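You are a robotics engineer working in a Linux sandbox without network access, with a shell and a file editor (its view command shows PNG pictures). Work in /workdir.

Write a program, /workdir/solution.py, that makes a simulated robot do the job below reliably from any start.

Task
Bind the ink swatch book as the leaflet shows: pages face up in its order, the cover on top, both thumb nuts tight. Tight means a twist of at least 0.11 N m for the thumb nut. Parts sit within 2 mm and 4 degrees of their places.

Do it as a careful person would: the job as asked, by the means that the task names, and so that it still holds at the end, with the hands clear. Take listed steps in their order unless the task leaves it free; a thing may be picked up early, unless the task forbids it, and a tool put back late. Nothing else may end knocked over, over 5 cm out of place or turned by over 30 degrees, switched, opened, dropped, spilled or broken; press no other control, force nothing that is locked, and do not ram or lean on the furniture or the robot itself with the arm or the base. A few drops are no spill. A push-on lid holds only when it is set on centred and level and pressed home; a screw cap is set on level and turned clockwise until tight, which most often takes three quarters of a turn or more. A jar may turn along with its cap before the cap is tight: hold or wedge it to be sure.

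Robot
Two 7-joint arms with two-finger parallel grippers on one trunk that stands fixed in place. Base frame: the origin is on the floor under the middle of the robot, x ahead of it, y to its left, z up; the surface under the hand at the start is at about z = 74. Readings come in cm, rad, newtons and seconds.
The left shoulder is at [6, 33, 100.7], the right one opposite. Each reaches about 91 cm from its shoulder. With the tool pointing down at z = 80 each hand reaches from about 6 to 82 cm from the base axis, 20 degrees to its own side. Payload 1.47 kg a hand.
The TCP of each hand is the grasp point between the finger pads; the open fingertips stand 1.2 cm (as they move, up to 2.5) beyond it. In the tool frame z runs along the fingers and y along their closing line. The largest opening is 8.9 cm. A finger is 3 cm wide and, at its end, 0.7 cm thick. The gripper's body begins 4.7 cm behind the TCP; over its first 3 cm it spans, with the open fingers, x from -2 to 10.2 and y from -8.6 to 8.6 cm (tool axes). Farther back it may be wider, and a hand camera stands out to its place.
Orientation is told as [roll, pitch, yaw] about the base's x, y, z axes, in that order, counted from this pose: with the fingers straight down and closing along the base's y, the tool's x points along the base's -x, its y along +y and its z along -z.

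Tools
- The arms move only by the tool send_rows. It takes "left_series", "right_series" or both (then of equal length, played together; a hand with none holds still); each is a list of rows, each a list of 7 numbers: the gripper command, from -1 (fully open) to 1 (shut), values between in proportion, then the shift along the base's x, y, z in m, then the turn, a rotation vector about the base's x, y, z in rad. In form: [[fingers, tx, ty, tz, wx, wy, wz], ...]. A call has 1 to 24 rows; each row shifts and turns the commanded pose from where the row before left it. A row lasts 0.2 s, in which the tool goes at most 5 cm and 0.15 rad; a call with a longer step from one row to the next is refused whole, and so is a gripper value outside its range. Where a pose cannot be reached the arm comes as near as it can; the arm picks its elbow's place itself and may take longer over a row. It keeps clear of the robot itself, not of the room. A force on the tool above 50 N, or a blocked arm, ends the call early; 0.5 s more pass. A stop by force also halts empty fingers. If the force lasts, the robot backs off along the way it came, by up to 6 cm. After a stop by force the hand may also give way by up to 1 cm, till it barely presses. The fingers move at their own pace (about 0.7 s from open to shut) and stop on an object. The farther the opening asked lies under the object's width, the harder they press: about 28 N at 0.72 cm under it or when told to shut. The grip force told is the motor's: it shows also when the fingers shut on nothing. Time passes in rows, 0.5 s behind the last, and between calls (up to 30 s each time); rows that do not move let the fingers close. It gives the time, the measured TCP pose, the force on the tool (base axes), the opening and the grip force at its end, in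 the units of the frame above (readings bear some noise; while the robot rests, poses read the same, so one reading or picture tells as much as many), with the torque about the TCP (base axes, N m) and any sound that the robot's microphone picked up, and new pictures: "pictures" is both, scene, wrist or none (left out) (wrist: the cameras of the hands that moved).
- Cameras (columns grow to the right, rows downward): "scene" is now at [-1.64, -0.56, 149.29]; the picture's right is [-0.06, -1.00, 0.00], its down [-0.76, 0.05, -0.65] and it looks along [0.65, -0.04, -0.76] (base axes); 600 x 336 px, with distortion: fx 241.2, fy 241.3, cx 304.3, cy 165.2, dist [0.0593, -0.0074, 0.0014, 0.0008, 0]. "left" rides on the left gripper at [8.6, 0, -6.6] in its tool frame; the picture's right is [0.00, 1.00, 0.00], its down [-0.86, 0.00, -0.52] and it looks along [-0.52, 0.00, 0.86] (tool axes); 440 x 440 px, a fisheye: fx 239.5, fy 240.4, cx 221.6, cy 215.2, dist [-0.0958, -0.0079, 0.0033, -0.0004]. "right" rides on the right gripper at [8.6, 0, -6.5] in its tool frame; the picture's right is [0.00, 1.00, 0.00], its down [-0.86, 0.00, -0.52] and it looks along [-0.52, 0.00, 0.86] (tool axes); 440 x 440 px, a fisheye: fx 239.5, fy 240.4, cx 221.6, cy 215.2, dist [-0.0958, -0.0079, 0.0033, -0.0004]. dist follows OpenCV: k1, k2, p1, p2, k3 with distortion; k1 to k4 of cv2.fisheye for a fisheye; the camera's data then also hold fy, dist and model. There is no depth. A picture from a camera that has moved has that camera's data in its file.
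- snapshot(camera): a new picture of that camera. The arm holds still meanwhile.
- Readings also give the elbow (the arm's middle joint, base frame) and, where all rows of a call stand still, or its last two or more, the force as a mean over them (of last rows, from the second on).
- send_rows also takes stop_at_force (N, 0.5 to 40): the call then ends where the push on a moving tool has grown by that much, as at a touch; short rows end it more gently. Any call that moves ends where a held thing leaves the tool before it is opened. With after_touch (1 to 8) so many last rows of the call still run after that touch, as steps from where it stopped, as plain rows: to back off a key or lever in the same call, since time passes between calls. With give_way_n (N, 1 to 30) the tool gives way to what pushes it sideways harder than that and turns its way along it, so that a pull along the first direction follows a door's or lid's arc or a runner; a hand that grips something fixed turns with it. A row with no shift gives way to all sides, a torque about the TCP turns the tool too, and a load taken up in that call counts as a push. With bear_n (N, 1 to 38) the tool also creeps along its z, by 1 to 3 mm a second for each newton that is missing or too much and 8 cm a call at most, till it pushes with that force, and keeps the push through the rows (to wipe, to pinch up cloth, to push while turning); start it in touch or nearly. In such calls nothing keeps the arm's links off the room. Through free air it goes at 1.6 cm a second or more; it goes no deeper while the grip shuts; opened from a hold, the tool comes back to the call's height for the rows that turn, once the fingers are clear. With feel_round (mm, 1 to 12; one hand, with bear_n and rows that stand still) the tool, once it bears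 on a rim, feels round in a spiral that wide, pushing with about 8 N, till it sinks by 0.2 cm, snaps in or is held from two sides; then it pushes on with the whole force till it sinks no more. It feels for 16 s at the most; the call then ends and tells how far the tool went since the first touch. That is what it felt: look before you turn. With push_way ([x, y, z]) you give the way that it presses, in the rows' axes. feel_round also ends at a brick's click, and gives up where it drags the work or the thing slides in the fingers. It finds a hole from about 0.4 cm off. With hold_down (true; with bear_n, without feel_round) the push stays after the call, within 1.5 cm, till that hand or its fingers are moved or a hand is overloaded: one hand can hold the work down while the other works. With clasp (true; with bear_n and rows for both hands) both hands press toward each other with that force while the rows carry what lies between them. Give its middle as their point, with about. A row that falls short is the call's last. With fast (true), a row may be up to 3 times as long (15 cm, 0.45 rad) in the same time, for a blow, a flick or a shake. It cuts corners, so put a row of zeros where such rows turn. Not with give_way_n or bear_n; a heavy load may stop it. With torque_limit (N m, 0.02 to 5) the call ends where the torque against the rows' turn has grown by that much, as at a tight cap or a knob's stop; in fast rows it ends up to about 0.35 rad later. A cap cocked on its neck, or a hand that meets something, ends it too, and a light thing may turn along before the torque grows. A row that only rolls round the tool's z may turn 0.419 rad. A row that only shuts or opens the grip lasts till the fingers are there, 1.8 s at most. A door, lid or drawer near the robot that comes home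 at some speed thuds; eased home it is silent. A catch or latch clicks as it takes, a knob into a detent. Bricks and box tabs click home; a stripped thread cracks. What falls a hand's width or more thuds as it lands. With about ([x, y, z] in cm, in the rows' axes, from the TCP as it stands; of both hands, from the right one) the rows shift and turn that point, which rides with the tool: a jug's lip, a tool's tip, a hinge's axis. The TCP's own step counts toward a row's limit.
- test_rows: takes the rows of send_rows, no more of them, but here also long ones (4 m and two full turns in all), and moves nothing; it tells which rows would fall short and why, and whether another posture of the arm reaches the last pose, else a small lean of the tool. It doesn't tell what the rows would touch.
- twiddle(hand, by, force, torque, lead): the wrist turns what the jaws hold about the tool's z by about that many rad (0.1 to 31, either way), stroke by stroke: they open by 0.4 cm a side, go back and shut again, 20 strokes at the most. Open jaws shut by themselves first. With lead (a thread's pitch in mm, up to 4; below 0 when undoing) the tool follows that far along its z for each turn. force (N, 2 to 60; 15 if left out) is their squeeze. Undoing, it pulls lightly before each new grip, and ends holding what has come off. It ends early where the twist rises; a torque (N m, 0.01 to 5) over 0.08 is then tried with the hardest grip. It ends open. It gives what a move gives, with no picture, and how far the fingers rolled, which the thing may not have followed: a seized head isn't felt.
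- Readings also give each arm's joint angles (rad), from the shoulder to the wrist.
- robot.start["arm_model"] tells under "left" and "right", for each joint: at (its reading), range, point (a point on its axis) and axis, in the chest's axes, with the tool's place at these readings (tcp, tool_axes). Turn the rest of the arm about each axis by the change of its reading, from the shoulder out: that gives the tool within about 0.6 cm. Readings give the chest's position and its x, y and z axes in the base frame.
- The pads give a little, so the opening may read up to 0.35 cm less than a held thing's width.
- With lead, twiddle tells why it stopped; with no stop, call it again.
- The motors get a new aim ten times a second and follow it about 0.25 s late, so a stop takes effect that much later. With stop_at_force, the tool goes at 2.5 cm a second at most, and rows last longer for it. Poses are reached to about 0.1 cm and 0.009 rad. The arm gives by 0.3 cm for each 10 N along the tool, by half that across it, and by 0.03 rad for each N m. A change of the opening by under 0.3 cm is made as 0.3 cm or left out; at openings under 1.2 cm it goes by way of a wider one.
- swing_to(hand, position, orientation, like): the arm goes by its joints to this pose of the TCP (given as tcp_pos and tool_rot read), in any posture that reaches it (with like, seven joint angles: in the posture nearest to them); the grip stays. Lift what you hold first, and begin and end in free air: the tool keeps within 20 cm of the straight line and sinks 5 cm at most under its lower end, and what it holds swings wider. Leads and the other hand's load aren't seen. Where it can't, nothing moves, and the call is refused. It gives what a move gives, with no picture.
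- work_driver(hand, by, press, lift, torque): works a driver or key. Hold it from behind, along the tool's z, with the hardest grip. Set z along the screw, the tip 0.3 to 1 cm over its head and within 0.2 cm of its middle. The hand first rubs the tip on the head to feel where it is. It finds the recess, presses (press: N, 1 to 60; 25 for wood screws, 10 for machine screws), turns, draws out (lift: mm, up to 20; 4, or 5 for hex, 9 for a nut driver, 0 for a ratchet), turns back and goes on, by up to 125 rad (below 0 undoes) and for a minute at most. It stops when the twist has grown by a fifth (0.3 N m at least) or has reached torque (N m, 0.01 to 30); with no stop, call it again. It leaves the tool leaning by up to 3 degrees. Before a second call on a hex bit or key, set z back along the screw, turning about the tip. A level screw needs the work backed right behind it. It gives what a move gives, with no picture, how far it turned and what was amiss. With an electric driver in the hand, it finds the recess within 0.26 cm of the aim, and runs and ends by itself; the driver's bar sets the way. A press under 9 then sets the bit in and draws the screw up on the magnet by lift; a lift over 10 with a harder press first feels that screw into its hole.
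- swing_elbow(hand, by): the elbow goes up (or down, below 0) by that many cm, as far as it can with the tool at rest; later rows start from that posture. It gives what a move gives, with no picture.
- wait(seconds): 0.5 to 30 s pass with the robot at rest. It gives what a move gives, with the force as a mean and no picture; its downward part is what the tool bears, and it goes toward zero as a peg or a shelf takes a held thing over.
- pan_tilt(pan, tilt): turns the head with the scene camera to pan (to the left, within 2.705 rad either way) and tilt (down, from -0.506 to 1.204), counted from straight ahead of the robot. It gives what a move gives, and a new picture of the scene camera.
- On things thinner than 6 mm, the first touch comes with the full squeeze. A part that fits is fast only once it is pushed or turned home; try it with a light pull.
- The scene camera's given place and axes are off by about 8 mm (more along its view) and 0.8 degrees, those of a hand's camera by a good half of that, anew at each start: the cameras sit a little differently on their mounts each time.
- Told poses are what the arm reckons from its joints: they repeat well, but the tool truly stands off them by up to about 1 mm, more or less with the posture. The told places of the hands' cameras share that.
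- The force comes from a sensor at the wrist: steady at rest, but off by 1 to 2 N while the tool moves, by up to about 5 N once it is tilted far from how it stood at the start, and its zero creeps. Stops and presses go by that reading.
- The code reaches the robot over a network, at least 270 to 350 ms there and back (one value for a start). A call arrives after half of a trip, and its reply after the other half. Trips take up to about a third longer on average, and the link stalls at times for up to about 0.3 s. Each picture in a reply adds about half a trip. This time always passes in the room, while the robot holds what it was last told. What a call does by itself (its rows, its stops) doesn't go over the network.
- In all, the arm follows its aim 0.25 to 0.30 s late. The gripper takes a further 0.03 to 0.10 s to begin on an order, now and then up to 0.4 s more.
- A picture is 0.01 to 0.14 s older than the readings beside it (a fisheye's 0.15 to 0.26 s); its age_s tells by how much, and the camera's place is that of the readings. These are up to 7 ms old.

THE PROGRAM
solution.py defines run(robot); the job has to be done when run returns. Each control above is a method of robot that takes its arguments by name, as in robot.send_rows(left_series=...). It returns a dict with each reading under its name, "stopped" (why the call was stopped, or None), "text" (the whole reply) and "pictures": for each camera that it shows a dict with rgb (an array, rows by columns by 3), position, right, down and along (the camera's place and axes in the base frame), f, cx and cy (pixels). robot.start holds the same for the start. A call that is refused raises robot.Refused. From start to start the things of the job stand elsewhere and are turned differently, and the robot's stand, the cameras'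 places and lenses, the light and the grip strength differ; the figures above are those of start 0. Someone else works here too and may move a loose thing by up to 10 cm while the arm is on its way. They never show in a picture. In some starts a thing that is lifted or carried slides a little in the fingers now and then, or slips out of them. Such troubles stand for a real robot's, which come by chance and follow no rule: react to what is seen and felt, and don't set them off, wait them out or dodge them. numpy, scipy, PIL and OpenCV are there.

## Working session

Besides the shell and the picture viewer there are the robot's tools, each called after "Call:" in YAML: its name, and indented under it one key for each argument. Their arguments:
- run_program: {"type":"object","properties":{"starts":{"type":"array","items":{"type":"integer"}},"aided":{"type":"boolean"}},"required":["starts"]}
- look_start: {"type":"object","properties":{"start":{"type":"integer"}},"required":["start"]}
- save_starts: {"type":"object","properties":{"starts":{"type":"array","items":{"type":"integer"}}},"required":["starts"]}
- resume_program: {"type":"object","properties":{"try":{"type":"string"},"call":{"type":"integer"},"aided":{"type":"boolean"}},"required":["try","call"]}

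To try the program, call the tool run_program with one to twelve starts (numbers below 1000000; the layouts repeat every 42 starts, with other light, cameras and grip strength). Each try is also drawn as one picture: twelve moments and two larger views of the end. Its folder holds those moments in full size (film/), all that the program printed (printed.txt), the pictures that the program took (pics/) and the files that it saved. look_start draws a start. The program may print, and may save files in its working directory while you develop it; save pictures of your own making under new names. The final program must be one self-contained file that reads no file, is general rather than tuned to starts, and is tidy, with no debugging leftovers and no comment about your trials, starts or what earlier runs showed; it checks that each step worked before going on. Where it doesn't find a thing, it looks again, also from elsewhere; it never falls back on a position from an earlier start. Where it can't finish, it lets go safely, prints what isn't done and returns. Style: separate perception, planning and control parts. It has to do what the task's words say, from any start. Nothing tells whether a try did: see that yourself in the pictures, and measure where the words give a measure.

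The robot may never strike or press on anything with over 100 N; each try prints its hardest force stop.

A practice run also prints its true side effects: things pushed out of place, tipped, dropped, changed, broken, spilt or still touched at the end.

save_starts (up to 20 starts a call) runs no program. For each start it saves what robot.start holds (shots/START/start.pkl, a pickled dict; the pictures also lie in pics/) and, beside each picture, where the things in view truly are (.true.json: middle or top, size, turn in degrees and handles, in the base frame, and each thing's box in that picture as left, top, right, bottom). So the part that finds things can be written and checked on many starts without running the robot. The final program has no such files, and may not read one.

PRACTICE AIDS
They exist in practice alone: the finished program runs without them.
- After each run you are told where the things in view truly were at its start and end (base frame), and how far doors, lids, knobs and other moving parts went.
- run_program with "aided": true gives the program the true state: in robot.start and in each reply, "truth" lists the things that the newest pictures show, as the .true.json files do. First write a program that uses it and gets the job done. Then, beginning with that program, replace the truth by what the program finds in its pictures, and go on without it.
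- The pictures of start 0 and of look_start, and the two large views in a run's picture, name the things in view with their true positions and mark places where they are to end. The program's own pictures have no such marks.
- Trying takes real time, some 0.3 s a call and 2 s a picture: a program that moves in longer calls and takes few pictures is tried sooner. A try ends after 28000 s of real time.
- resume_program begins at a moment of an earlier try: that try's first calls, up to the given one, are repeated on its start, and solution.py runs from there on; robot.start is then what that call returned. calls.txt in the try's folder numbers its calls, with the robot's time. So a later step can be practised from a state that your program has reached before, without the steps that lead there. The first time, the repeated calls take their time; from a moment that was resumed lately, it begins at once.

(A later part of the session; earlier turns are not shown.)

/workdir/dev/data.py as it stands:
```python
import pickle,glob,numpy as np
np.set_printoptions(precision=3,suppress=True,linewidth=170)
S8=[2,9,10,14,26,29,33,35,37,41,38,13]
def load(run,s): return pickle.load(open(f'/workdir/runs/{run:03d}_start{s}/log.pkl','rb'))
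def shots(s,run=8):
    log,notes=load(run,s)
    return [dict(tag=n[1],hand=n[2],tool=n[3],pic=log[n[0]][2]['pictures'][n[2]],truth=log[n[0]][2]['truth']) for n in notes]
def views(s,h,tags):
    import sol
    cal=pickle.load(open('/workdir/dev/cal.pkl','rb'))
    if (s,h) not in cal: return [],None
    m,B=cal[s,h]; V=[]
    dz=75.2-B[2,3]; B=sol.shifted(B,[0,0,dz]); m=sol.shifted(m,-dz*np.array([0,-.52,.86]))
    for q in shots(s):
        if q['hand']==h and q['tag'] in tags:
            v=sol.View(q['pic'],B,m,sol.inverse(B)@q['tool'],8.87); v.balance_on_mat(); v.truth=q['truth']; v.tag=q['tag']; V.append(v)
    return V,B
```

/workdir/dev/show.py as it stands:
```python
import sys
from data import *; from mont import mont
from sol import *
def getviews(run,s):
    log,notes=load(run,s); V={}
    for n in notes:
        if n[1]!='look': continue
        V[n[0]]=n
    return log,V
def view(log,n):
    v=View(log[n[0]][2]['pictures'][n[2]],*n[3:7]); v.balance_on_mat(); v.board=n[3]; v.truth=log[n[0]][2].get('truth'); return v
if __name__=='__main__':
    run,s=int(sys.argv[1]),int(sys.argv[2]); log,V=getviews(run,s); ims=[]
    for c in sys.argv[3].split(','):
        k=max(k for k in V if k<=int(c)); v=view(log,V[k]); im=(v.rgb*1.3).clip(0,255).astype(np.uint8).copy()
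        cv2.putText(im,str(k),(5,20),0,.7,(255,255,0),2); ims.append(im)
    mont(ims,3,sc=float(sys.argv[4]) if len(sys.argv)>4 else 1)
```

```bash
cd /workdir/dev; cat t9.py; cat > t12.py <<'E'
import sys
from data import *
log,notes=load(int(sys.argv[1]),int(sys.argv[2]))
h=sys.argv[5]
for i in range(int(sys.argv[3]),int(sys.argv[4])):
    n,kw,o=log[i]
    rows=kw.get(h+'_series')
    T=o.get('truth') or []
    print(i,n,len(rows) if rows else '', 'rot %.2f'%sum(r[6] for r in rows) if rows else '', o.get(h+'_tcp_pos'),o.get(h+'_tool_rot'),'F',o.get(h+'_ft_force'),'M',o.get(h+'_wrist_torque'),o.get(h+'_opening'),(o.get('stopped') or '')[30:50])
    if n=='snapshot': print('     ',[(t['name'][:9],t['centre'],t['yaw'],t['tilt']) for t in T if t['name'] in('thumb nut','binding plate','swatch book cover')])
E
python3 t12.py 21 143 344 416 right; python3 show.py 21 143 301,367,369,388,413,415
```

```text
import sys,glob
from data import *
for d in sorted(x for a in sys.argv[1:] for x in glob.glob('/workdir/runs/%03d_*'%int(a))):
    s=int(d.split('start')[1]); log,notes=load(int(d.split('/')[-1][:3]),s)
    T=[l.split() for l in open(d+'/trace.txt')]
    B=[n for n in notes if n[1]=='look'][-1][3]
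    sets=[int(t[0]) for i,t in enumerate(T) if t[2:4]==['set','on']]
    sets=[a for a,b in zip(sets,sets[1:]+[9999]) if b-a>20]
    for a,b in zip(sets,sets[1:]+[len(log)]):
        h=[k for k in log[a][1] if 'series' in k][0][:-7]; p=np.array(log[a][2][h+'_tcp_pos'])
        yaws=[]
        for k in range(a,b):
            n=[t for t in log[k][2].get('truth',[]) if 'nut' in t['name'] and np.linalg.norm(np.array(t['centre'][:2])-p[:2])<1.5]
            if n: yaws.append((k,n[0]['yaw']))
        tot=np.cumsum([0]+[((y0-y1+30)%360)-30 for (_,y0),(_,y1) in zip(yaws,yaws[1:])]); A=dict(zip([k for k,_ in yaws],tot))
        st=[int(t[0]) for t in T if t[2]=='stopped' and 'torque' in t and a<int(t[0])<b]
        tw=[(int(t[0]),float(t[3]),float(t[4])) for t in T if t[2]=='twist' and a<int(t[0])<b]
        print(s,h[0],'stops',[A.get(k) for k in st],'final',tot[-1],'max %.2f grip %.0f n %d'%(max(t[1] for t in tw),tw[0][2],len(tw)),[int(A.get(k,0)-tot[-1]) for k,_,_ in tw])
344 send_rows 15 rot 4.80 [69.91, -4.03, 79.54] [0.002, -0.004, -0.317] F [-0.2, 0.2, 0.0] M [-0.04, -0.03, 0.0] 3.29 
345 send_rows 2 rot 0.00 [69.92, -4.03, 79.47] [0.002, -0.003, -0.32] F [0.1, 0.2, 0.1] M [-0.04, 0.01, 0.0] 3.29 
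346 send_rows 2 rot 0.00 [69.92, -4.03, 79.49] [0.002, -0.003, -0.32] F [0.0, 0.2, 0.2] M [-0.04, 0.0, 0.0] 2.08 
347 send_rows 12 rot -4.80 [69.92, -4.03, 79.33] [-0.002, -0.001, 1.215] F [-0.5, -0.1, 0.2] M [-0.03, 0.06, -0.03] 2.04 : the torque grew by
348 send_rows 2 rot 0.00 [69.93, -4.03, 79.33] [-0.002, -0.002, 1.216] F [0.2, 0.0, 0.0] M [-0.02, 0.02, -0.01] 3.29 
349 send_rows 2 rot -0.05 [69.95, -4.01, 79.47] [-0.004, -0.002, 1.171] F [-0.3, -0.2, 0.0] M [0.01, -0.06, 0.0] 3.29 
350 send_rows 15 rot 4.80 [69.95, -3.99, 79.51] [-0.001, 0.002, -0.313] F [0.0, 0.0, 0.0] M [-0.02, 0.0, 0.0] 3.29 
351 send_rows 2 rot -0.00 [69.95, -3.99, 79.38] [-0.002, 0.002, -0.314] F [-0.3, -0.1, 0.4] M [0.0, -0.05, 0.0] 3.29 
352 wait   [69.96, -3.99, 79.39] [-0.002, 0.002, -0.314] F [-0.3, 0.0, 0.2] M [-0.01, -0.04, 0.0] 3.29 
353 send_rows 2 rot 0.00 [69.96, -3.99, 79.4] [0.002, -0.007, -0.312] F [0.2, 0.4, -0.1] M [-0.02, -0.04, 0.02] 2.04 
354 send_rows 24 rot -2.40 [69.91, -4.04, 79.42] [0.002, -0.009, -0.471] F [0.3, -0.1, 0.1] M [-0.06, 0.01, 0.0] 2.04  the torque grew by 
355 send_rows 2 rot -0.14 [69.91, -3.92, 79.43] [0.003, -0.004, -0.607] F [1.8, 0.2, 1.1] M [-0.01, -0.06, 0.14] 2.04 
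356 send_rows 1 rot -0.10 [69.86, -3.93, 79.38] [0.007, -0.003, -0.703] F [0.9, 2.3, 0.3] M [0.02, -0.05, 0.17] 2.04 
357 send_rows 1 rot -0.10 [69.9, -3.97, 79.38] [0.007, 0.0, -0.803] F [1.6, 0.8, 0.3] M [-0.02, -0.02, 0.19] 2.04 
358 send_rows 1 rot -0.10 [69.91, -3.95, 79.38] [0.005, 0.003, -0.905] F [2.0, 0.8, 0.0] M [-0.01, -0.1, 0.21] 2.04 
359 send_rows 1 rot -0.10 [69.92, -3.85, 79.38] [0.003, 0.002, -1.003] F [1.5, 1.5, 0.3] M [0.05, -0.02, 0.19] 2.08 
360 send_rows 1 rot -0.10 [69.91, -4.05, 79.38] [0.007, 0.004, -1.108] F [1.3, 0.9, 0.4] M [-0.02, -0.07, 0.14] 2.08 
361 send_rows 1 rot -0.10 [69.87, -3.93, 79.36] [0.007, 0.003, -1.206] F [0.8, 0.9, 0.1] M [-0.04, -0.01, 0.07] 2.08 
362 send_rows 1 rot -0.10 [69.93, -4.01, 79.36] [0.007, 0.002, -1.309] F [0.9, -0.3, 0.0] M [-0.05, 0.03, 0.05] 2.04 
363 send_rows 1 rot -0.10 [69.92, -3.88, 79.41] [0.009, 0.005, -1.403] F [1.9, 1.2, -0.1] M [0.03, -0.04, 0.21] 2.04 
364 send_rows 2 rot 0.00 [69.88, -4.0, 79.39] [0.0, 0.005, -1.412] F [0.0, 0.2, -0.4] M [-0.06, 0.0, 0.0] 3.24 
365 send_rows 5 rot 0.00 [69.93, -3.91, 81.88] [0.0, 0.005, -1.412] F [0.4, -0.1, 0.1] M [0.0, 0.06, 0.0] 3.24 
366 send_rows 2 rot 0.00 [69.93, -3.92, 81.86] [0.0, 0.005, -1.412] F [0.4, 0.1, 0.1] M [-0.03, 0.06, 0.0] 8.88 
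367 snapshot   None None F None M None None 
      [('swatch bo', [72.6, -8.0, 76.5], 122.0, 2), ('thumb nut', [74.7, -12.0, 77.0], 56.0, 2), ('thumb nut', [69.9, -4.2, 77.4], -123.0, 2), ('binding p', [73.6, -7.3, 76.4], 122.0, 2)]
368 send_rows 11 rot 1.10 [69.88, -4.1, 79.73] [0.002, -0.003, -0.312] F [0.0, -0.1, 0.2] M [0.0, 0.0, 0.0] 8.88 
369 snapshot   None None F None M None None 
      [('swatch bo', [72.6, -8.0, 76.5], 122.0, 2), ('thumb nut', [74.7, -12.0, 77.0], 56.0, 2), ('thumb nut', [69.9, -4.2, 77.4], -123.0, 2), ('binding p', [73.6, -7.3, 76.4], 122.0, 2)]
370 send_rows 2 rot 0.00 [69.88, -4.09, 79.75] [0.002, -0.003, -0.312] F [0.0, -0.1, -0.1] M [0.0, 0.0, 0.0] 3.29 
371 send_rows 2 rot -0.00 [69.91, -4.08, 79.3] [0.002, -0.003, -0.312] F [0.2, 0.2, 0.3] M [-0.04, 0.03, 0.01] 3.29 
372 send_rows 2 rot 0.00 [69.9, -4.07, 79.33] [0.002, -0.003, -0.317] F [0.0, 0.2, 0.1] M [-0.02, 0.0, 0.01] 2.04 
373 send_rows 12 rot -4.80 [69.92, -4.05, 79.27] [0.004, -0.002, -0.389] F [0.1, 0.1, 0.0] M [-0.05, 0.02, 0.0] 2.08  the torque grew by 
374 send_rows 2 rot 0.00 [69.92, -4.04, 79.26] [0.004, -0.002, -0.389] F [0.6, 0.2, -0.3] M [-0.04, 0.06, 0.01] 3.31 
375 send_rows 2 rot -0.03 [69.88, -4.04, 79.46] [0.003, 0.0, -0.421] F [0.4, 0.2, -0.2] M [-0.05, 0.05, -0.01] 3.31 
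376 send_rows 3 rot 0.10 [69.91, -3.99, 79.45] [0.0, -0.004, -0.323] F [0.2, 0.2, 0.0] M [-0.06, 0.02, -0.01] 3.31 
377 send_rows 2 rot 0.00 [69.9, -4.0, 79.44] [-0.002, -0.003, -0.314] F [0.0, 0.3, -0.2] M [-0.06, -0.01, -0.01] 3.31 
378 wait   [69.9, -4.0, 79.44] [-0.002, -0.003, -0.314] F [-0.1, 0.1, -0.1] M [-0.03, -0.02, -0.01] 3.31 
379 send_rows 2 rot 0.00 [69.91, -3.98, 79.35] [0.0, -0.002, -0.314] F [0.0, 0.8, 0.2] M [-0.08, 0.0, 0.01] 2.08 
380 send_rows 24 rot -2.40 [70.0, -4.02, 79.35] [0.002, -0.002, -0.601] F [0.4, -0.2, 0.0] M [-0.01, 0.06, 0.0] 2.08  the torque grew by 
381 send_rows 1 rot -0.11 [69.85, -3.96, 79.38] [0.003, 0.002, -0.71] F [0.8, 0.7, -0.1] M [0.09, -0.03, 0.13] 2.08 
382 send_rows 1 rot -0.10 [69.96, -4.04, 79.37] [0.002, -0.001, -0.81] F [1.3, 0.6, -0.3] M [-0.04, 0.09, 0.07] 2.04 
383 send_rows 1 rot -0.10 [69.98, -3.95, 79.39] [0.007, 0.002, -0.904] F [1.8, 1.6, -0.1] M [-0.02, -0.05, 0.23] 2.04 
384 send_rows 1 rot -0.10 [69.96, -3.96, 79.35] [0.004, 0.004, -1.002] F [2.1, 2.2, 0.0] M [0.13, 0.01, 0.27] 2.04 
385 send_rows 2 rot 0.00 [69.95, -3.98, 79.44] [0.002, 0.004, -1.014] F [-0.2, 0.0, -0.1] M [-0.02, -0.05, 0.0] 3.36 
386 send_rows 5 rot 0.00 [69.9, -3.96, 81.89] [0.002, 0.003, -1.012] F [0.1, 0.2, -0.2] M [-0.05, 0.01, 0.0] 3.36 
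387 send_rows 2 rot 0.00 [69.91, -3.98, 81.86] [0.002, 0.003, -1.012] F [0.2, -0.1, 0.2] M [0.0, 0.02, 0.0] 8.88 
388 snapshot   None None F None M None None 
      [('swatch bo', [72.8, -8.2, 76.5], 120.0, 2), ('thumb nut', [74.9, -12.3, 77.0], 55.0, 2), ('thumb nut', [70.3, -4.4, 77.4], -130.0, 2), ('binding p', [73.9, -7.5, 76.4], 120.0, 2)]
389 send_rows 8 rot 0.70 [69.92, -3.96, 79.74] [-0.003, -0.003, -0.318] F [-0.1, 0.1, 0.1] M [-0.04, -0.02, 0.0] 8.88 
390 snapshot   None None F None M None None 
      [('swatch bo', [72.8, -8.2, 76.5], 120.0, 2), ('thumb nut', [74.9, -12.3, 77.0], 55.0, 2), ('thumb nut', [70.3, -4.4, 77.4], -130.0, 2), ('binding p', [73.9, -7.5, 76.4], 120.0, 2)]
391 send_rows 2 rot 0.00 [69.93, -3.97, 79.75] [-0.003, -0.003, -0.318] F [0.3, 0.4, 0.0] M [-0.08, 0.04, 0.0] 3.29 
392 send_rows 2 rot 0.00 [69.93, -3.95, 79.37] [-0.003, -0.003, -0.318] F [0.0, 0.2, 0.4] M [-0.04, -0.01, 0.01] 3.29 
393 send_rows 2 rot 0.00 [69.94, -4.02, 79.4] [-0.002, -0.004, -0.309] F [0.2, 0.5, 0.5] M [0.03, 0.03, 0.03] 2.08 
394 send_rows 12 rot -4.80 [69.99, -4.15, 79.42] [0.0, -0.004, -0.562] F [0.0, -0.3, 0.0] M [-0.07, 0.01, -0.01] 2.04  the torque grew by 
395 send_rows 2 rot 0.00 [69.96, -3.97, 79.41] [0.0, -0.004, -0.566] F [0.1, 0.3, 0.0] M [-0.06, 0.01, 0.0] 3.29 
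396 send_rows 2 rot 0.05 [69.86, -3.87, 79.33] [0.0, -0.003, -0.518] F [0.1, 0.2, 0.1] M [-0.05, 0.02, 0.0] 3.29 
397 send_rows 3 rot 0.20 [69.93, -3.96, 79.37] [0.0, -0.005, -0.319] F [-0.2, 0.4, -0.3] M [-0.07, -0.04, 0.0] 3.29 
398 send_rows 2 rot 0.00 [69.93, -3.96, 79.36] [0.0, -0.005, -0.319] F [-0.3, 0.4, -0.1] M [-0.08, -0.05, 0.0] 3.29 
399 wait   [69.93, -3.96, 79.36] [0.0, -0.005, -0.319] F [-0.1, 0.3, -0.3] M [-0.06, -0.04, 0.0] 3.29 
400 send_rows 2 rot 0.00 [69.95, -3.97, 79.35] [-0.004, 0.003, -0.32] F [0.3, -0.3, -0.4] M [-0.06, 0.01, 0.0] 2.08 
401 send_rows 24 rot -2.40 [69.98, -4.08, 79.42] [0.003, 0.002, -0.761] F [0.5, -0.3, 0.0] M [-0.08, 0.04, -0.01] 2.08  the torque grew by 
402 send_rows 1 rot -0.05 [69.84, -3.86, 79.4] [0.003, 0.002, -0.81] F [0.1, 0.5, 0.4] M [-0.07, 0.0, 0.01] 2.08 
403 send_rows 1 rot -0.10 [69.88, -3.92, 79.38] [0.002, -0.002, -0.907] F [-0.1, 0.6, 0.0] M [-0.03, -0.04, 0.04] 2.04 
404 send_rows 1 rot -0.10 [69.93, -3.84, 79.38] [0.005, 0.0, -1.005] F [1.0, 2.0, 0.0] M [0.05, -0.1, 0.22] 2.04 
405 send_rows 1 rot -0.10 [69.94, -3.84, 79.39] [0.0, -0.002, -1.106] F [1.7, 1.2, 0.1] M [-0.02, 0.02, 0.17] 2.08 
406 send_rows 1 rot -0.10 [69.87, -3.82, 79.41] [0.005, 0.0, -1.206] F [1.2, 1.9, 0.3] M [0.03, -0.03, 0.18] 2.08 
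407 send_rows 1 rot -0.10 [69.95, -3.89, 79.37] [0.005, 0.0, -1.309] F [1.3, 0.8, 0.0] M [-0.05, -0.02, 0.11] 2.08 
408 send_rows 1 rot -0.10 [69.88, -3.9, 79.37] [0.007, 0.0, -1.412] F [1.2, 0.0, -0.2] M [-0.04, 0.0, 0.09] 2.04 
409 send_rows 1 rot -0.10 [69.92, -3.84, 79.4] [0.003, 0.004, -1.502] F [1.9, 1.3, -0.2] M [-0.01, -0.05, 0.23] 2.04 
410 send_rows 2 rot 0.00 [69.92, -3.91, 79.37] [0.003, 0.003, -1.513] F [0.0, 0.2, -0.3] M [-0.05, -0.01, 0.0] 3.24 
411 send_rows 5 rot -0.00 [69.86, -3.91, 81.86] [0.003, 0.003, -1.513] F [0.5, 0.4, -0.4] M [-0.08, 0.07, 0.0] 3.24 
412 send_rows 2 rot 0.00 [69.87, -3.92, 81.87] [0.003, 0.003, -1.513] F [0.3, 0.6, -0.2] M [-0.11, 0.04, 0.0] 8.88 
413 snapshot   None None F None M None None 
      [('swatch bo', [72.8, -8.8, 76.5], 123.0, 2), ('thumb nut', [75.1, -12.7, 77.0], 58.0, 2), ('thumb nut', [70.0, -5.0, 77.3], -129.0, 2), ('binding p', [73.8, -8.0, 76.3], 123.0, 2)]
414 send_rows 11 rot 1.20 [69.87, -4.0, 79.69] [0.003, -0.002, -0.311] F [0.5, 0.3, -0.3] M [-0.06, 0.07, 0.0] 8.88 
415 snapshot   None None F None M None None 
      [('swatch bo', [72.8, -8.8, 76.5], 123.0, 2), ('thumb nut', [75.1, -12.7, 77.0], 58.0, 2), ('thumb nut', [70.0, -5.0, 77.3], -129.0, 2), ('binding p', [73.8, -8.0, 76.3], 123.0, 2)]
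```

View /workdir/v.png

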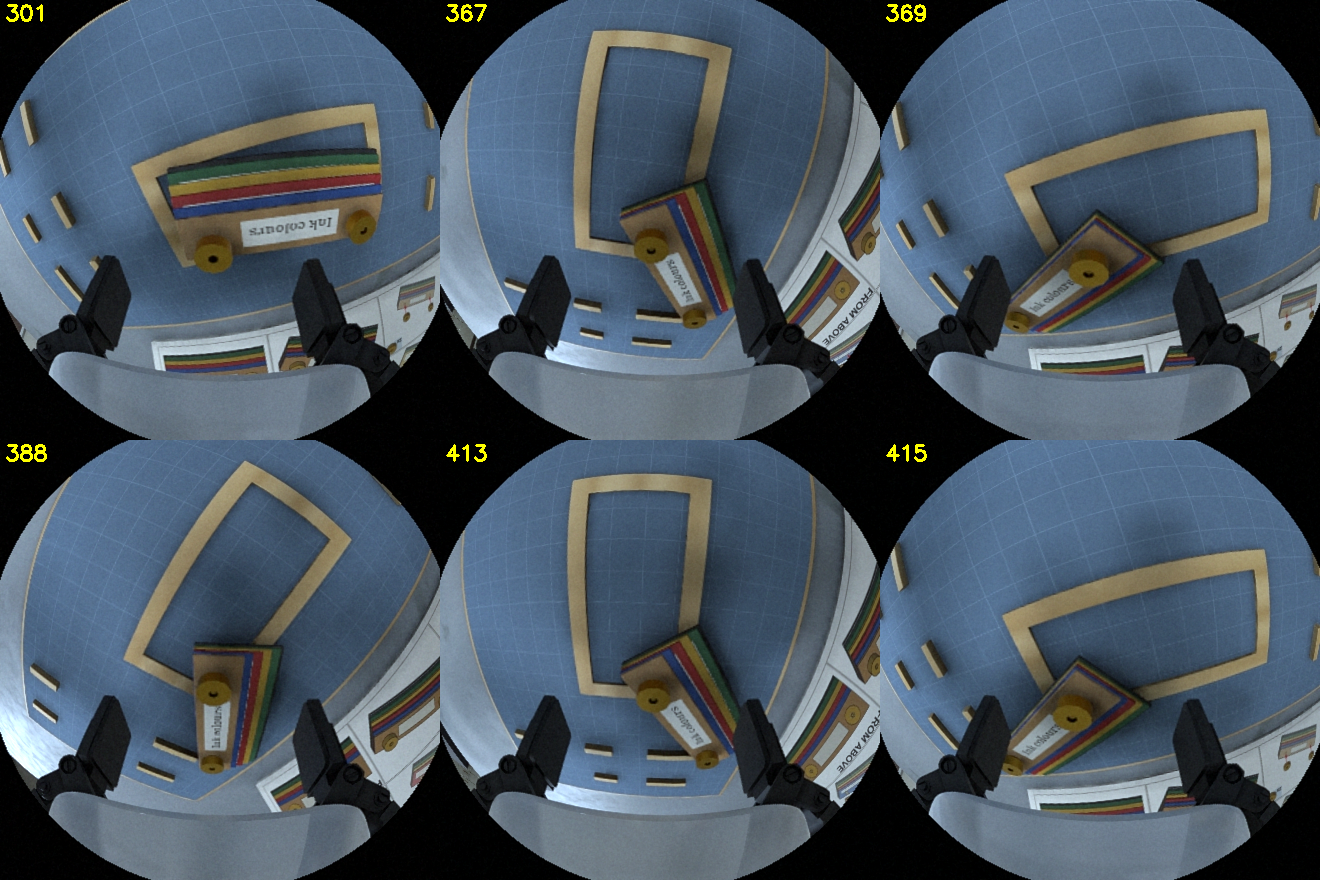

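```bash
cd /workdir/dev; sed -i "s/    if n=='snapshot': print/    if n=='snapshot' or len(sys.argv)>6: print/" t12.py; python3 t12.py 21 143 286 303 right all;  python3 t12.py 21 143 196 205 left all; grep -h -A2 "set on" ../runs/0{18,19,21}_*/trace.txt | grep -v stopped | grep -v '^--' | cut -c1-120 | paste - - | awk '{$1=$1};1' | head -80
```

```text
286 send_rows 9 rot -0.00 [57.13, -4.58, 77.71] [0.004, -0.002, -1.042] F [0.1, 0.5, 0.1] M [-0.08, 0.02, 0.0] 3.36 
      [('swatch bo', [69.8, 0.5, 76.2], -91.0, 0), ('thumb nut', [70.0, 5.1, 76.9], -156.0, 0), ('thumb nut', [57.2, -4.6, 75.4], 89.0, 0), ('binding p', [68.5, 0.5, 76.1], -91.0, 0)]
287 send_rows 2 rot 0.00 [57.12, -4.59, 77.71] [0.004, -0.002, -1.042] F [0.0, 0.4, -0.2] M [-0.07, -0.01, -0.01] 2.08 
      [('swatch bo', [69.8, 0.5, 76.2], -91.0, 0), ('thumb nut', [70.0, 5.1, 76.9], -156.0, 0), ('thumb nut', [57.2, -4.6, 75.5], 89.0, 0), ('binding p', [68.5, 0.5, 76.1], -91.0, 0)]
288 send_rows 4 rot -0.00 [57.09, -4.62, 79.77] [0.004, -0.002, -1.042] F [-0.3, 0.1, -0.3] M [-0.03, -0.06, -0.01] 2.08 
      [('swatch bo', [69.8, 0.5, 76.2], -91.0, 0), ('thumb nut', [70.0, 5.1, 76.9], -156.0, 0), ('thumb nut', [57.1, -4.6, 77.5], 89.0, 0), ('binding p', [68.5, 0.5, 76.1], -91.0, 0)]
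289 send_rows 6 rot -0.47 [69.89, -4.08, 80.93] [0.0, 0.004, -1.515] F [-0.2, 0.3, -0.2] M [-0.07, -0.02, 0.0] 2.08 
      [('swatch bo', [69.8, 0.5, 76.2], -91.0, 0), ('thumb nut', [70.0, 5.1, 76.9], -156.0, 0), ('thumb nut', [69.9, -4.1, 78.7], 62.0, 0), ('binding p', [68.5, 0.5, 76.1], -91.0, 0)]
290 send_rows 2 rot -0.00 [69.95, -4.1, 80.79] [0.002, 0.004, -1.515] F [-0.1, 0.3, -0.4] M [-0.06, -0.02, 0.0] 2.08 
      [('swatch bo', [69.8, 0.5, 76.2], -91.0, 0), ('thumb nut', [70.0, 5.1, 76.9], -156.0, 0), ('thumb nut', [70.0, -4.1, 78.5], 62.0, 0), ('binding p', [68.5, 0.5, 76.1], -91.0, 0)]
291 snapshot   None None F None M None None 
      [('swatch bo', [69.8, 0.5, 76.2], -91.0, 0), ('thumb nut', [70.0, 5.1, 76.9], -156.0, 0), ('thumb nut', [70.0, -4.1, 78.5], 62.0, 0), ('binding p', [68.5, 0.5, 76.1], -91.0, 0)]
292 send_rows 2 rot -0.00 [69.96, -4.11, 80.49] [0.002, 0.004, -1.515] F [0.0, 0.0, -0.2] M [-0.02, 0.0, 0.0] 2.08 
      [('swatch bo', [69.8, 0.5, 76.2], -91.0, 0), ('thumb nut', [70.0, 5.1, 76.9], -156.0, 0), ('thumb nut', [70.0, -4.1, 78.2], 62.0, 0), ('binding p', [68.5, 0.5, 76.1], -91.0, 0)]
293 send_rows 16 rot -0.00 [70.01, -4.05, 80.01] [0.0, -0.005, -1.513] F [-0.3, 0.2, -0.4] M [-0.06, -0.02, -0.01] 2.08  the force on the to
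      [('swatch bo', [69.8, 0.5, 76.2], -91.0, 0), ('thumb nut', [70.0, 5.1, 76.9], -156.0, 0), ('thumb nut', [70.0, -4.1, 77.7], 62.0, 0), ('binding p', [68.5, 0.5, 76.1], -90.0, 0)]
294 send_rows 9 rot -0.00 [70.23, -4.06, 80.11] [0.0, -0.005, -1.513] F [-1.6, 0.1, 0.7] M [-0.06, 0.07, -0.01] 2.08  the force on the to
      [('swatch bo', [69.8, 0.5, 76.3], -90.0, 1), ('thumb nut', [70.1, 5.1, 76.9], -155.0, 1), ('thumb nut', [70.2, -4.1, 77.8], 62.0, 0), ('binding p', [68.5, 0.5, 76.1], -90.0, 1)]
295 send_rows 3 rot 0.00 [70.05, -4.07, 80.01] [0.002, -0.007, -1.513] F [-0.3, 0.1, -1.2] M [-0.04, -0.04, 0.0] 2.08 
      [('swatch bo', [69.8, 0.5, 76.4], -90.0, 2), ('thumb nut', [70.1, 5.1, 77.0], -156.0, 2), ('thumb nut', [70.1, -4.1, 77.7], 62.0, 2), ('binding p', [68.5, 0.4, 76.3], -90.0, 2)]
296 send_rows 24 rot -2.40 [69.93, -4.03, 79.97] [-0.004, 0.004, 2.365] F [0.0, 2.6, -0.8] M [-0.04, 0.0, 0.01] 2.08 
      [('swatch bo', [70.5, 0.6, 76.7], -100.0, 2), ('thumb nut', [71.5, 5.0, 77.5], -165.0, 2), ('thumb nut', [69.9, -4.0, 77.7], -76.0, 2), ('binding p', [69.2, 0.8, 76.6], -100.0, 2)]
297 send_rows 2 rot 0.00 [69.95, -4.07, 79.95] [-0.004, 0.004, 2.363] F [0.0, 0.0, 0.3] M [-0.03, 0.0, -0.01] 3.29 
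      [('swatch bo', [70.4, 0.7, 76.5], -99.0, 0), ('thumb nut', [71.4, 5.1, 77.2], -165.0, 0), ('thumb nut', [69.9, -4.0, 77.7], -76.0, 0), ('binding p', [69.1, 0.8, 76.4], -99.0, 0)]
298 send_rows 24 rot 2.76 [69.91, -4.1, 80.94] [0.003, 0.005, -1.159] F [0.1, 0.0, 0.0] M [-0.01, 0.0, 0.0] 3.31 
      [('swatch bo', [70.4, 0.7, 76.5], -99.0, 0), ('thumb nut', [71.4, 5.1, 77.2], -165.0, 0), ('thumb nut', [69.9, -4.0, 77.7], -76.0, 0), ('binding p', [69.1, 0.8, 76.4], -99.0, 0)]
299 send_rows 8 rot 0.84 [69.94, -4.1, 80.98] [0.002, 0.0, -0.321] F [-0.1, 0.3, 0.1] M [-0.07, -0.02, -0.01] 3.31 
      [('swatch bo', [70.4, 0.7, 76.5], -99.0, 0), ('thumb nut', [71.4, 5.1, 77.2], -165.0, 0), ('thumb nut', [69.9, -4.0, 77.7], -76.0, 0), ('binding p', [69.1, 0.8, 76.4], -99.0, 0)]
300 send_rows 2 rot 0.00 [69.94, -4.11, 80.96] [0.002, 0.0, -0.323] F [0.0, 0.3, 0.3] M [-0.06, -0.01, 0.0] 8.88 
      [('swatch bo', [70.4, 0.7, 76.5], -99.0, 0), ('thumb nut', [71.4, 5.1, 77.2], -165.0, 0), ('thumb nut', [69.9, -4.0, 77.7], -76.0, 0), ('binding p', [69.1, 0.8, 76.4], -99.0, 0)]
301 snapshot   None None F None M None None 
      [('swatch bo', [70.4, 0.7, 76.5], -99.0, 0), ('thumb nut', [71.4, 5.1, 77.2], -165.0, 0), ('thumb nut', [69.9, -4.0, 77.7], -76.0, 0), ('binding p', [69.1, 0.8, 76.4], -99.0, 0)]
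302 send_rows 2 rot 0.00 [69.94, -4.11, 80.96] [0.002, 0.0, -0.323] F [-0.1, 0.4, 0.1] M [-0.08, -0.02, -0.01] 3.36 
      [('swatch bo', [70.4, 0.7, 76.5], -99.0, 0), ('thumb nut', [71.4, 5.1, 77.2], -165.0, 0), ('thumb nut', [69.9, -4.0, 77.7], -76.0, 0), ('binding p', [69.1, 0.8, 76.4], -99.0, 0)]
196 send_rows 8 rot -0.52 [70.05, 5.17, 80.95] [0.002, 0.0, -2.347] F [0.3, -0.2, -0.4] M [0.05, 0.04, 0.0] 2.04 
      [('swatch bo', [69.8, 0.6, 76.3], -90.0, 0), ('thumb nut', [70.0, 5.1, 78.7], -121.0, 0), ('thumb nut', [57.2, -4.6, 75.4], 89.0, 0), ('binding p', [68.4, 0.5, 76.1], -90.0, 0)]
197 send_rows 2 rot -0.00 [70.04, 5.11, 80.76] [0.002, 0.0, -2.356] F [0.3, -0.6, -0.4] M [0.11, 0.03, 0.0] 2.04 
      [('swatch bo', [69.8, 0.6, 76.3], -90.0, 0), ('thumb nut', [70.0, 5.1, 78.5], -121.0, 0), ('thumb nut', [57.2, -4.6, 75.4], 89.0, 0), ('binding p', [68.4, 0.5, 76.1], -90.0, 0)]
198 snapshot   None None F None M None None 
      [('swatch bo', [69.8, 0.6, 76.3], -90.0, 0), ('thumb nut', [70.0, 5.1, 78.5], -121.0, 0), ('thumb nut', [57.2, -4.6, 75.4], 89.0, 0), ('binding p', [68.4, 0.5, 76.1], -90.0, 0)]
199 send_rows 2 rot 0.00 [69.94, 5.19, 80.46] [0.002, 0.0, -2.356] F [0.2, -0.5, -0.5] M [0.1, 0.02, 0.01] 2.04 
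      [('swatch bo', [69.8, 0.6, 76.3], -90.0, 0), ('thumb nut', [69.9, 5.1, 78.2], -121.0, 0), ('thumb nut', [57.2, -4.6, 75.4], 89.0, 0), ('binding p', [68.4, 0.5, 76.1], -90.0, 0)]
200 send_rows 16 rot 0.00 [69.97, 5.19, 79.65] [0.0, 0.0, -2.356] F [0.5, -0.5, -0.1] M [0.1, 0.02, 0.0] 2.04  the force on the to
      [('swatch bo', [69.7, 0.6, 76.3], -89.0, 0), ('thumb nut', [69.9, 5.1, 77.4], -121.0, 0), ('thumb nut', [57.2, -4.6, 75.4], 89.0, 0), ('binding p', [68.4, 0.5, 76.1], -90.0, 0)]
201 send_rows 9 rot 0.00 [70.07, 5.1, 79.66] [0.0, 0.0, -2.356] F [0.3, -0.1, -0.2] M [0.12, 0.06, 0.0] 2.04 the force on the too
      [('swatch bo', [69.8, 0.5, 76.3], -90.0, 0), ('thumb nut', [70.1, 5.1, 77.4], -121.0, 0), ('thumb nut', [57.2, -4.6, 75.4], 89.0, 0), ('binding p', [68.5, 0.5, 76.1], -90.0, 0)]
202 send_rows 2 rot 0.00 [69.97, 5.17, 79.63] [0.002, 0.0, -2.356] F [0.7, -1.1, -0.2] M [0.1, 0.05, 0.02] 2.04 
      [('swatch bo', [69.7, 0.6, 76.3], -90.0, 0), ('thumb nut', [69.9, 5.1, 77.4], -121.0, 0), ('thumb nut', [57.2, -4.6, 75.4], 89.0, 0), ('binding p', [68.4, 0.5, 76.1], -90.0, 0)]
203 send_rows 24 rot -2.40 [70.0, 5.11, 79.61] [-0.002, 0.0, 1.531] F [0.0, -0.1, 0.1] M [0.07, 0.05, 0.0] 2.04 
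      [('swatch bo', [69.7, 0.6, 76.3], -90.0, 0), ('thumb nut', [70.0, 5.1, 77.4], 102.0, 0), ('thumb nut', [57.2, -4.6, 75.4], 89.0, 0), ('binding p', [68.4, 0.5, 76.1], -90.0, 0)]
204 send_rows 2 rot 0.00 [70.01, 5.11, 79.61] [-0.002, 0.0, 1.531] F [0.2, -0.4, 0.0] M [0.07, 0.04, 0.0] 3.29 
      [('swatch bo', [69.7, 0.6, 76.3], -90.0, 0), ('thumb nut', [70.0, 5.1, 77.4], 102.0, 0), ('thumb nut', [57.2, -4.6, 75.4], 89.0, 0), ('binding p', [68.4, 0.5, 76.1], -90.0, 0)]
44 418 set on [-0.059 0.003 0.001] [1.474 4.632 2.34 ] [0.2 0.1 0.7] 45 420 caught True [ 0.13 -0.04 0.01] [-0.5 0.2 0. ]
96 534 set on [-0.049 -0.504 -0.001] [ 1.521 -5.088 2.79 ] [0.1 0.1 0.6] 97 536 caught False [ 0.48 -0.061 -0.01 ] [ 0.1 -0.1 -0.1]
100 540 track_nut [0.074 0.054 0. ] 0.1 0.9747746 102 544 set on [-0.54 -0.019 -0. ] [ 1.018 -4.647 2.8 ] [0.1 0.1 0.4]
103 547 caught False [ 0.47 -0.041 -0.02 ] [-0.1 0.1 -0.1] 106 550 track_nut [0.025 0.015 0. ] 0.097 0.9790378
108 554 set on [ 0.426 -0.016 0. ] [ 1.998 -4.579 2.79 ] [0. 0. 0.2] 109 556 caught False [ 0.48 0.009 -0.04 ] [-0.1 -0.1 -0.3]
112 560 track_nut [0.065 0.028 0. ] 0.11 0.97386205 114 564 set on [ 0.028 -0.311 0.001] [ 1.647 -4.922 2.78 ] [0.1 0.2 0.3]
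115 567 caught False [ 0.52 -0.011 0.02 ] [-0.1 -0.3 0.3] 118 570 track_nut [0.04 0.014 0. ] 0.103 0.9754995
120 576 set on [-0.042 0.092 0. ] [ 1.484 -4.498 2.36 ] [0.5 0.1 0.7] 121 578 caught True [ 0.09 -0.01 0. ] [-0.5 0.3 0.2]
212 402 set on [-0.003 0.01 -0. ] [1.6 4.619 2.325] [-0.1 -0.1 -0.1] 213 404 caught True [ 0.03 -0.05 0.01] [-0.7 0.6 0.1]
337 643 set on [ 0.003 -0.057 0. ] [ 1.487 -4.669 2.558] [ 0. -0.2 -1.7] 338 646 caught True [ 0.19 -0.28 0.079] [-0.9 0.2 -1. ]
190 356 set on [ 0.032 -0. 0.004] [1.629 4.636 2.337] [ 0. -0.9 0.6] 191 358 caught True [ 0.059 -0.09 -0.02 ] [-0.6 0.5 0.5]
358 736 set on [-0.074 -0.01 -0. ] [ 1.51 -4.604 2.3 ] [0.9 0.5 0.8] 359 738 caught True [ 0.02 -0. 0.01] [0. 0.4 0.7]
191 368 set on [-0.021 0.013 0. ] [1.559 4.584 2.365] [ 0.7 -0.2 0.5] 192 369 caught True [ 0.03 -0.02 -0. ] [0.1 0.1 0.4]
303 577 set on [ 0.004 0.011 -0. ] [ 1.546 -4.606 2.374] [0.4 0.2 1. ] 304 578 caught True [ 0.04 -0.01 -0.01] [1. 0.3 0.3]
212 406 set on [ 0.024 0.006 -0. ] [1.621 4.655 2.31 ] [ 0.3 -0.1 0.4] 213 408 caught True [ 0.01 -0.11 -0.01] [-0.4 0.3 -0.1]
339 659 set on [0.01 0.007 0. ] [ 1.592 -4.589 2.621] [ 0.1 0.1 -0.3] 340 661 caught True [ 0.12 -0.12 0.08] [-0.8 0.5 -0.1]
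215 422 set on [0.012 0.016 0. ] [1.577 4.638 2.37 ] [-0.2 0.4 -0.3] 216 424 caught True [ 0.07 -0.05 -0. ] [-0.8 1.5 -0.4]
313 624 set on [0.026 0.006 0. ] [ 1.578 -4.576 2.71 ] [-0.1 0.4 -0.8] 314 626 caught True [ 0.15 -0.12 0.06] [-0.3 1. -0.7]
195 364 set on [-0.012 0.013 0. ] [1.581 4.623 2.38 ] [-0.2 0.5 0. ] 196 366 caught True [ 0.07 -0.09 -0.02] [-0.7 1. -0.1]
293 559 set on [ 0.051 0.054 -0. ] [ 1.6 -4.56 2.185] [0.6 0.3 0.8] 294 561 caught True [ 0.08 0. -0. ] [-0.3 0.2 0.3]
275 531 set on [0.031 0.049 0. ] [1.6 4.66 2.299] [0.3 0.3 0.8] 276 533 caught True [ 0.1 0.03 -0.02] [-0.5 -0.1 0.5]
386 766 set on [-0.034 0.051 0. ] [ 1.508 -4.594 2.562] [-0.3 -0.3 -0.1] 387 769 caught True [ 0.191 -0.13 0.169] [ 0.1 -0.1 0.4]
236 449 set on [0.091 0.006 0.005] [1.626 4.628 2.325] [0.3 0.3 1.2] 237 451 caught True [ 0.12 -0.02 -0.02] [-1. 0.2 1. ]
395 857 set on [ 0.063 -0.039 -0.005] [ 1.607 -4.628 2.334] [ 0.3 -0.3 1.4] 396 858 caught True [-0. -0.03 0.01] [ 0.4 -0.3 0.8]
190 358 set on [ 0.032 -0.015 -0. ] [1.63 4.581 2.323] [ 0.3 -0.1 0.8] 191 360 caught True [ 0.04 -0.06 0.03] [-0.3 0.5 0.3]
277 539 set on [-0.058 -0.018 -0. ] [ 1.523 -4.615 2.336] [0.8 0.3 0.8] 278 541 caught True [ 0.03 -0.01 -0. ] [-0.2 0. 0.3]
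190 363 set on [-0.032 0.015 -0. ] [1.498 4.627 2.354] [ 0.2 -0.2 0.7] 191 364 caught True [ 0.07 -0.02 -0. ] [-0.1 -0.1 0. ]
323 618 set on [-0.021 0.037 0. ] [ 1.522 -4.581 2.346] [-0.1 -0.4 0.3] 324 620 caught True [ 0.09 -0.04 0.01] [-0.7 0.1 0. ]
210 397 set on [ 0.032 -0.011 0.003] [1.565 4.593 2.323] [-0.5 -0.3 0.5] 211 399 caught True [ 0.1 -0.08 0.02] [-0.7 0.1 0. ]
364 756 set on [-0.123 -0.014 0. ] [ 1.478 -4.607 2.283] [-0.3 0.1 1.3] 365 758 caught True [ 0.01 -0. -0. ] [-1.1 0.2 0.5]
206 409 set on [ 0.054 -0.067 0.004] [1.615 4.563 2.314] [ 0.6 -0.2 0.4] 207 411 caught True [ 0.07 -0.07 -0. ] [0. 0.6 0.1]
316 627 set on [-0.058 -0.019 0. ] [ 1.471 -4.65 2.34 ] [-0.3 0.1 0.5] 317 629 caught True [0.09 0.02 0.02] [-1.2 -0.2 -0.1]
245 490 set on [ 0.025 0.012 -0. ] [1.598 4.637 2.343] [0. 0.5 0.5] 246 492 caught True [ 0.1 -0.071 -0.01 ] [-0.5 1.1 0.4]
329 676 set on [ 0.01 -0.026 0. ] [ 1.54 -4.643 2.276] [0.1 0.2 0.6] 330 677 caught True [ 0.04 0.01 -0.01] [-0.3 0.8 0.4]
201 379 set on [ 0.023 -0.002 0. ] [1.584 4.597 2.334] [0.5 0.5 0.7] 202 381 caught True [ 0.05 -0.04 -0. ] [0. 1.1 0.2]
304 581 set on [-0.001 0.001 0. ] [ 1.577 -4.655 2.31 ] [0.2 0.2 0.3] 305 583 caught True [ 0.05 -0.03 -0. ] [ 0.2 0.7 -0.1]
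222 435 set on [-0.004 0.022 0. ] [1.586 4.578 2.37 ] [ 0.5 -0.4 0.6] 223 437 caught True [ 0.01 -0.02 0.01] [0. 0. 0.1]
311 627 set on [ 0.009 0.008 -0. ] [ 1.565 -4.568 2.571] [-0.4 0.3 0.1] 312 630 caught False [ 0.51 -0.03 0.089] [-1.7 0.3 0.7]
315 633 track_nut [ 0.017 -0.086 0. ] 0.114 0.9897767 317 639 set on [0.014 0.021 0. ] [ 1.553 -4.587 2.261] [-0.1 0.1 0.7]
318 641 caught True [ 0.11 0.01 -0.02] [-1.4 0.3 0.5] 200 395 set on [ 0.001 0.034 -0. ] [1.5 4.667 2.328] [ 0.5 -0.5 -0.1]
201 397 caught True [ 0.1 -0.09 0.01] [ 0.3 -0.1 -0.2] 293 584 set on [ 0.062 -0.005 0. ] [ 1.641 -4.588 2.681] [-0.3 0.2 -0.4]
294 587 caught True [ 0.22 -0.01 0.1 ] [-1.6 0.1 0.7] 201 390 set on [0.01 0.047 0. ] [1.552 4.584 2.237] [ 0.3 -0.2 0.4]
202 392 caught True [0.01 0. 0. ] [-0.4 0. 0.1] 293 584 set on [ 0.06 -0.007 0. ] [ 1.627 -4.565 2.38 ] [-0.1 -0.5 0.4]
294 586 caught True [0.07 0.01 0. ] [-0.6 -0.4 -0.1] 241 494 set on [-0.003 0.039 -0. ] [1.545 4.584 2.247] [ 0.5 -0.2 0.4]
242 496 caught True [ 0.03 -0. -0. ] [-0.3 -0.2 0.3] 353 710 set on [-0.001 -0.01 -0. ] [ 1.543 -4.626 2.651] [-0.6 -0.2 0.3]
354 713 caught False [ 0.33 -0.3 0.078] [0.2 0.1 1.7] 357 717 track_nut [-0.014 -0.01 0. ] 0.256 0.9956552
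359 722 set on [ 0.004 0.003 -0. ] [ 1.621 -4.634 2.58 ] [-0.1 0. 0.4] 360 725 caught True [ 0.08 -0.03 -0.04] [ 0.3 0.7 -0.2]
200 373 set on [ 0.042 -0.022 0. ] [1.582 4.623 2.33 ] [0.2 0. 0.3] 201 375 caught True [ 0.12 -0.091 0.03 ] [-0.4 0.8 0.1]
312 579 set on [-0.029 0.003 -0. ] [ 1.51 -4.581 2.335] [-0.2 0.2 0.2] 313 581 caught True [ 0.09 0.019 -0. ] [-1.3 -0.1 0. ]
201 398 set on [0.015 0.045 0. ] [1.579 4.683 2.292] [0.1 0.1 0.7] 202 400 caught True [ 0.081 -0.109 0.02 ] [-0.5 0.4 0.3]
314 615 set on [ 0.061 -0.037 -0. ] [ 1.601 -4.603 2.292] [0.2 0.2 0.6] 315 617 caught True [ 0.101 -0.059 0.02 ] [0.5 0.5 0.2]
201 381 set on [ 0.005 0.011 -0. ] [1.545 4.63 2.386] [ 0.3 -0.4 1.1] 202 383 caught True [ 0.09 -0.04 -0.01] [-0.6 0.5 0.5]
314 591 set on [-0.001 -0.009 0. ] [ 1.546 -4.654 2.328] [ 0.5 -0.1 -0.1] 315 593 caught True [ 0.08 0.04 -0. ] [-0.7 -0.2 -0.2]
202 377 set on [ 0.085 -0.028 0. ] [1.713 4.606 2.282] [ 0.2 -0.6 0.5] 203 379 caught True [-0.001 -0.1 0.01 ] [-0.3 0.1 0. ]
309 603 set on [-0.112 -0.038 0.001] [ 1.475 -4.604 2.325] [-0.5 -0.1 0. ] 310 605 caught True [ 0.05 -0. -0. ] [-0.8 -0.3 0.1]
217 416 set on [ 0.004 -0.006 -0.001] [1.557 4.59 2.36 ] [0.1 0.1 0.8] 218 417 caught True [ 0.02 -0.01 0. ] [-0.7 -0.1 0.4]
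384 804 set on [ 0.004 -0.019 -0.003] [ 1.615 -4.619 2.384] [0.2 0.1 0.6] 385 806 caught True [0. 0. 0.] [-0.4 0.1 0.4]
```

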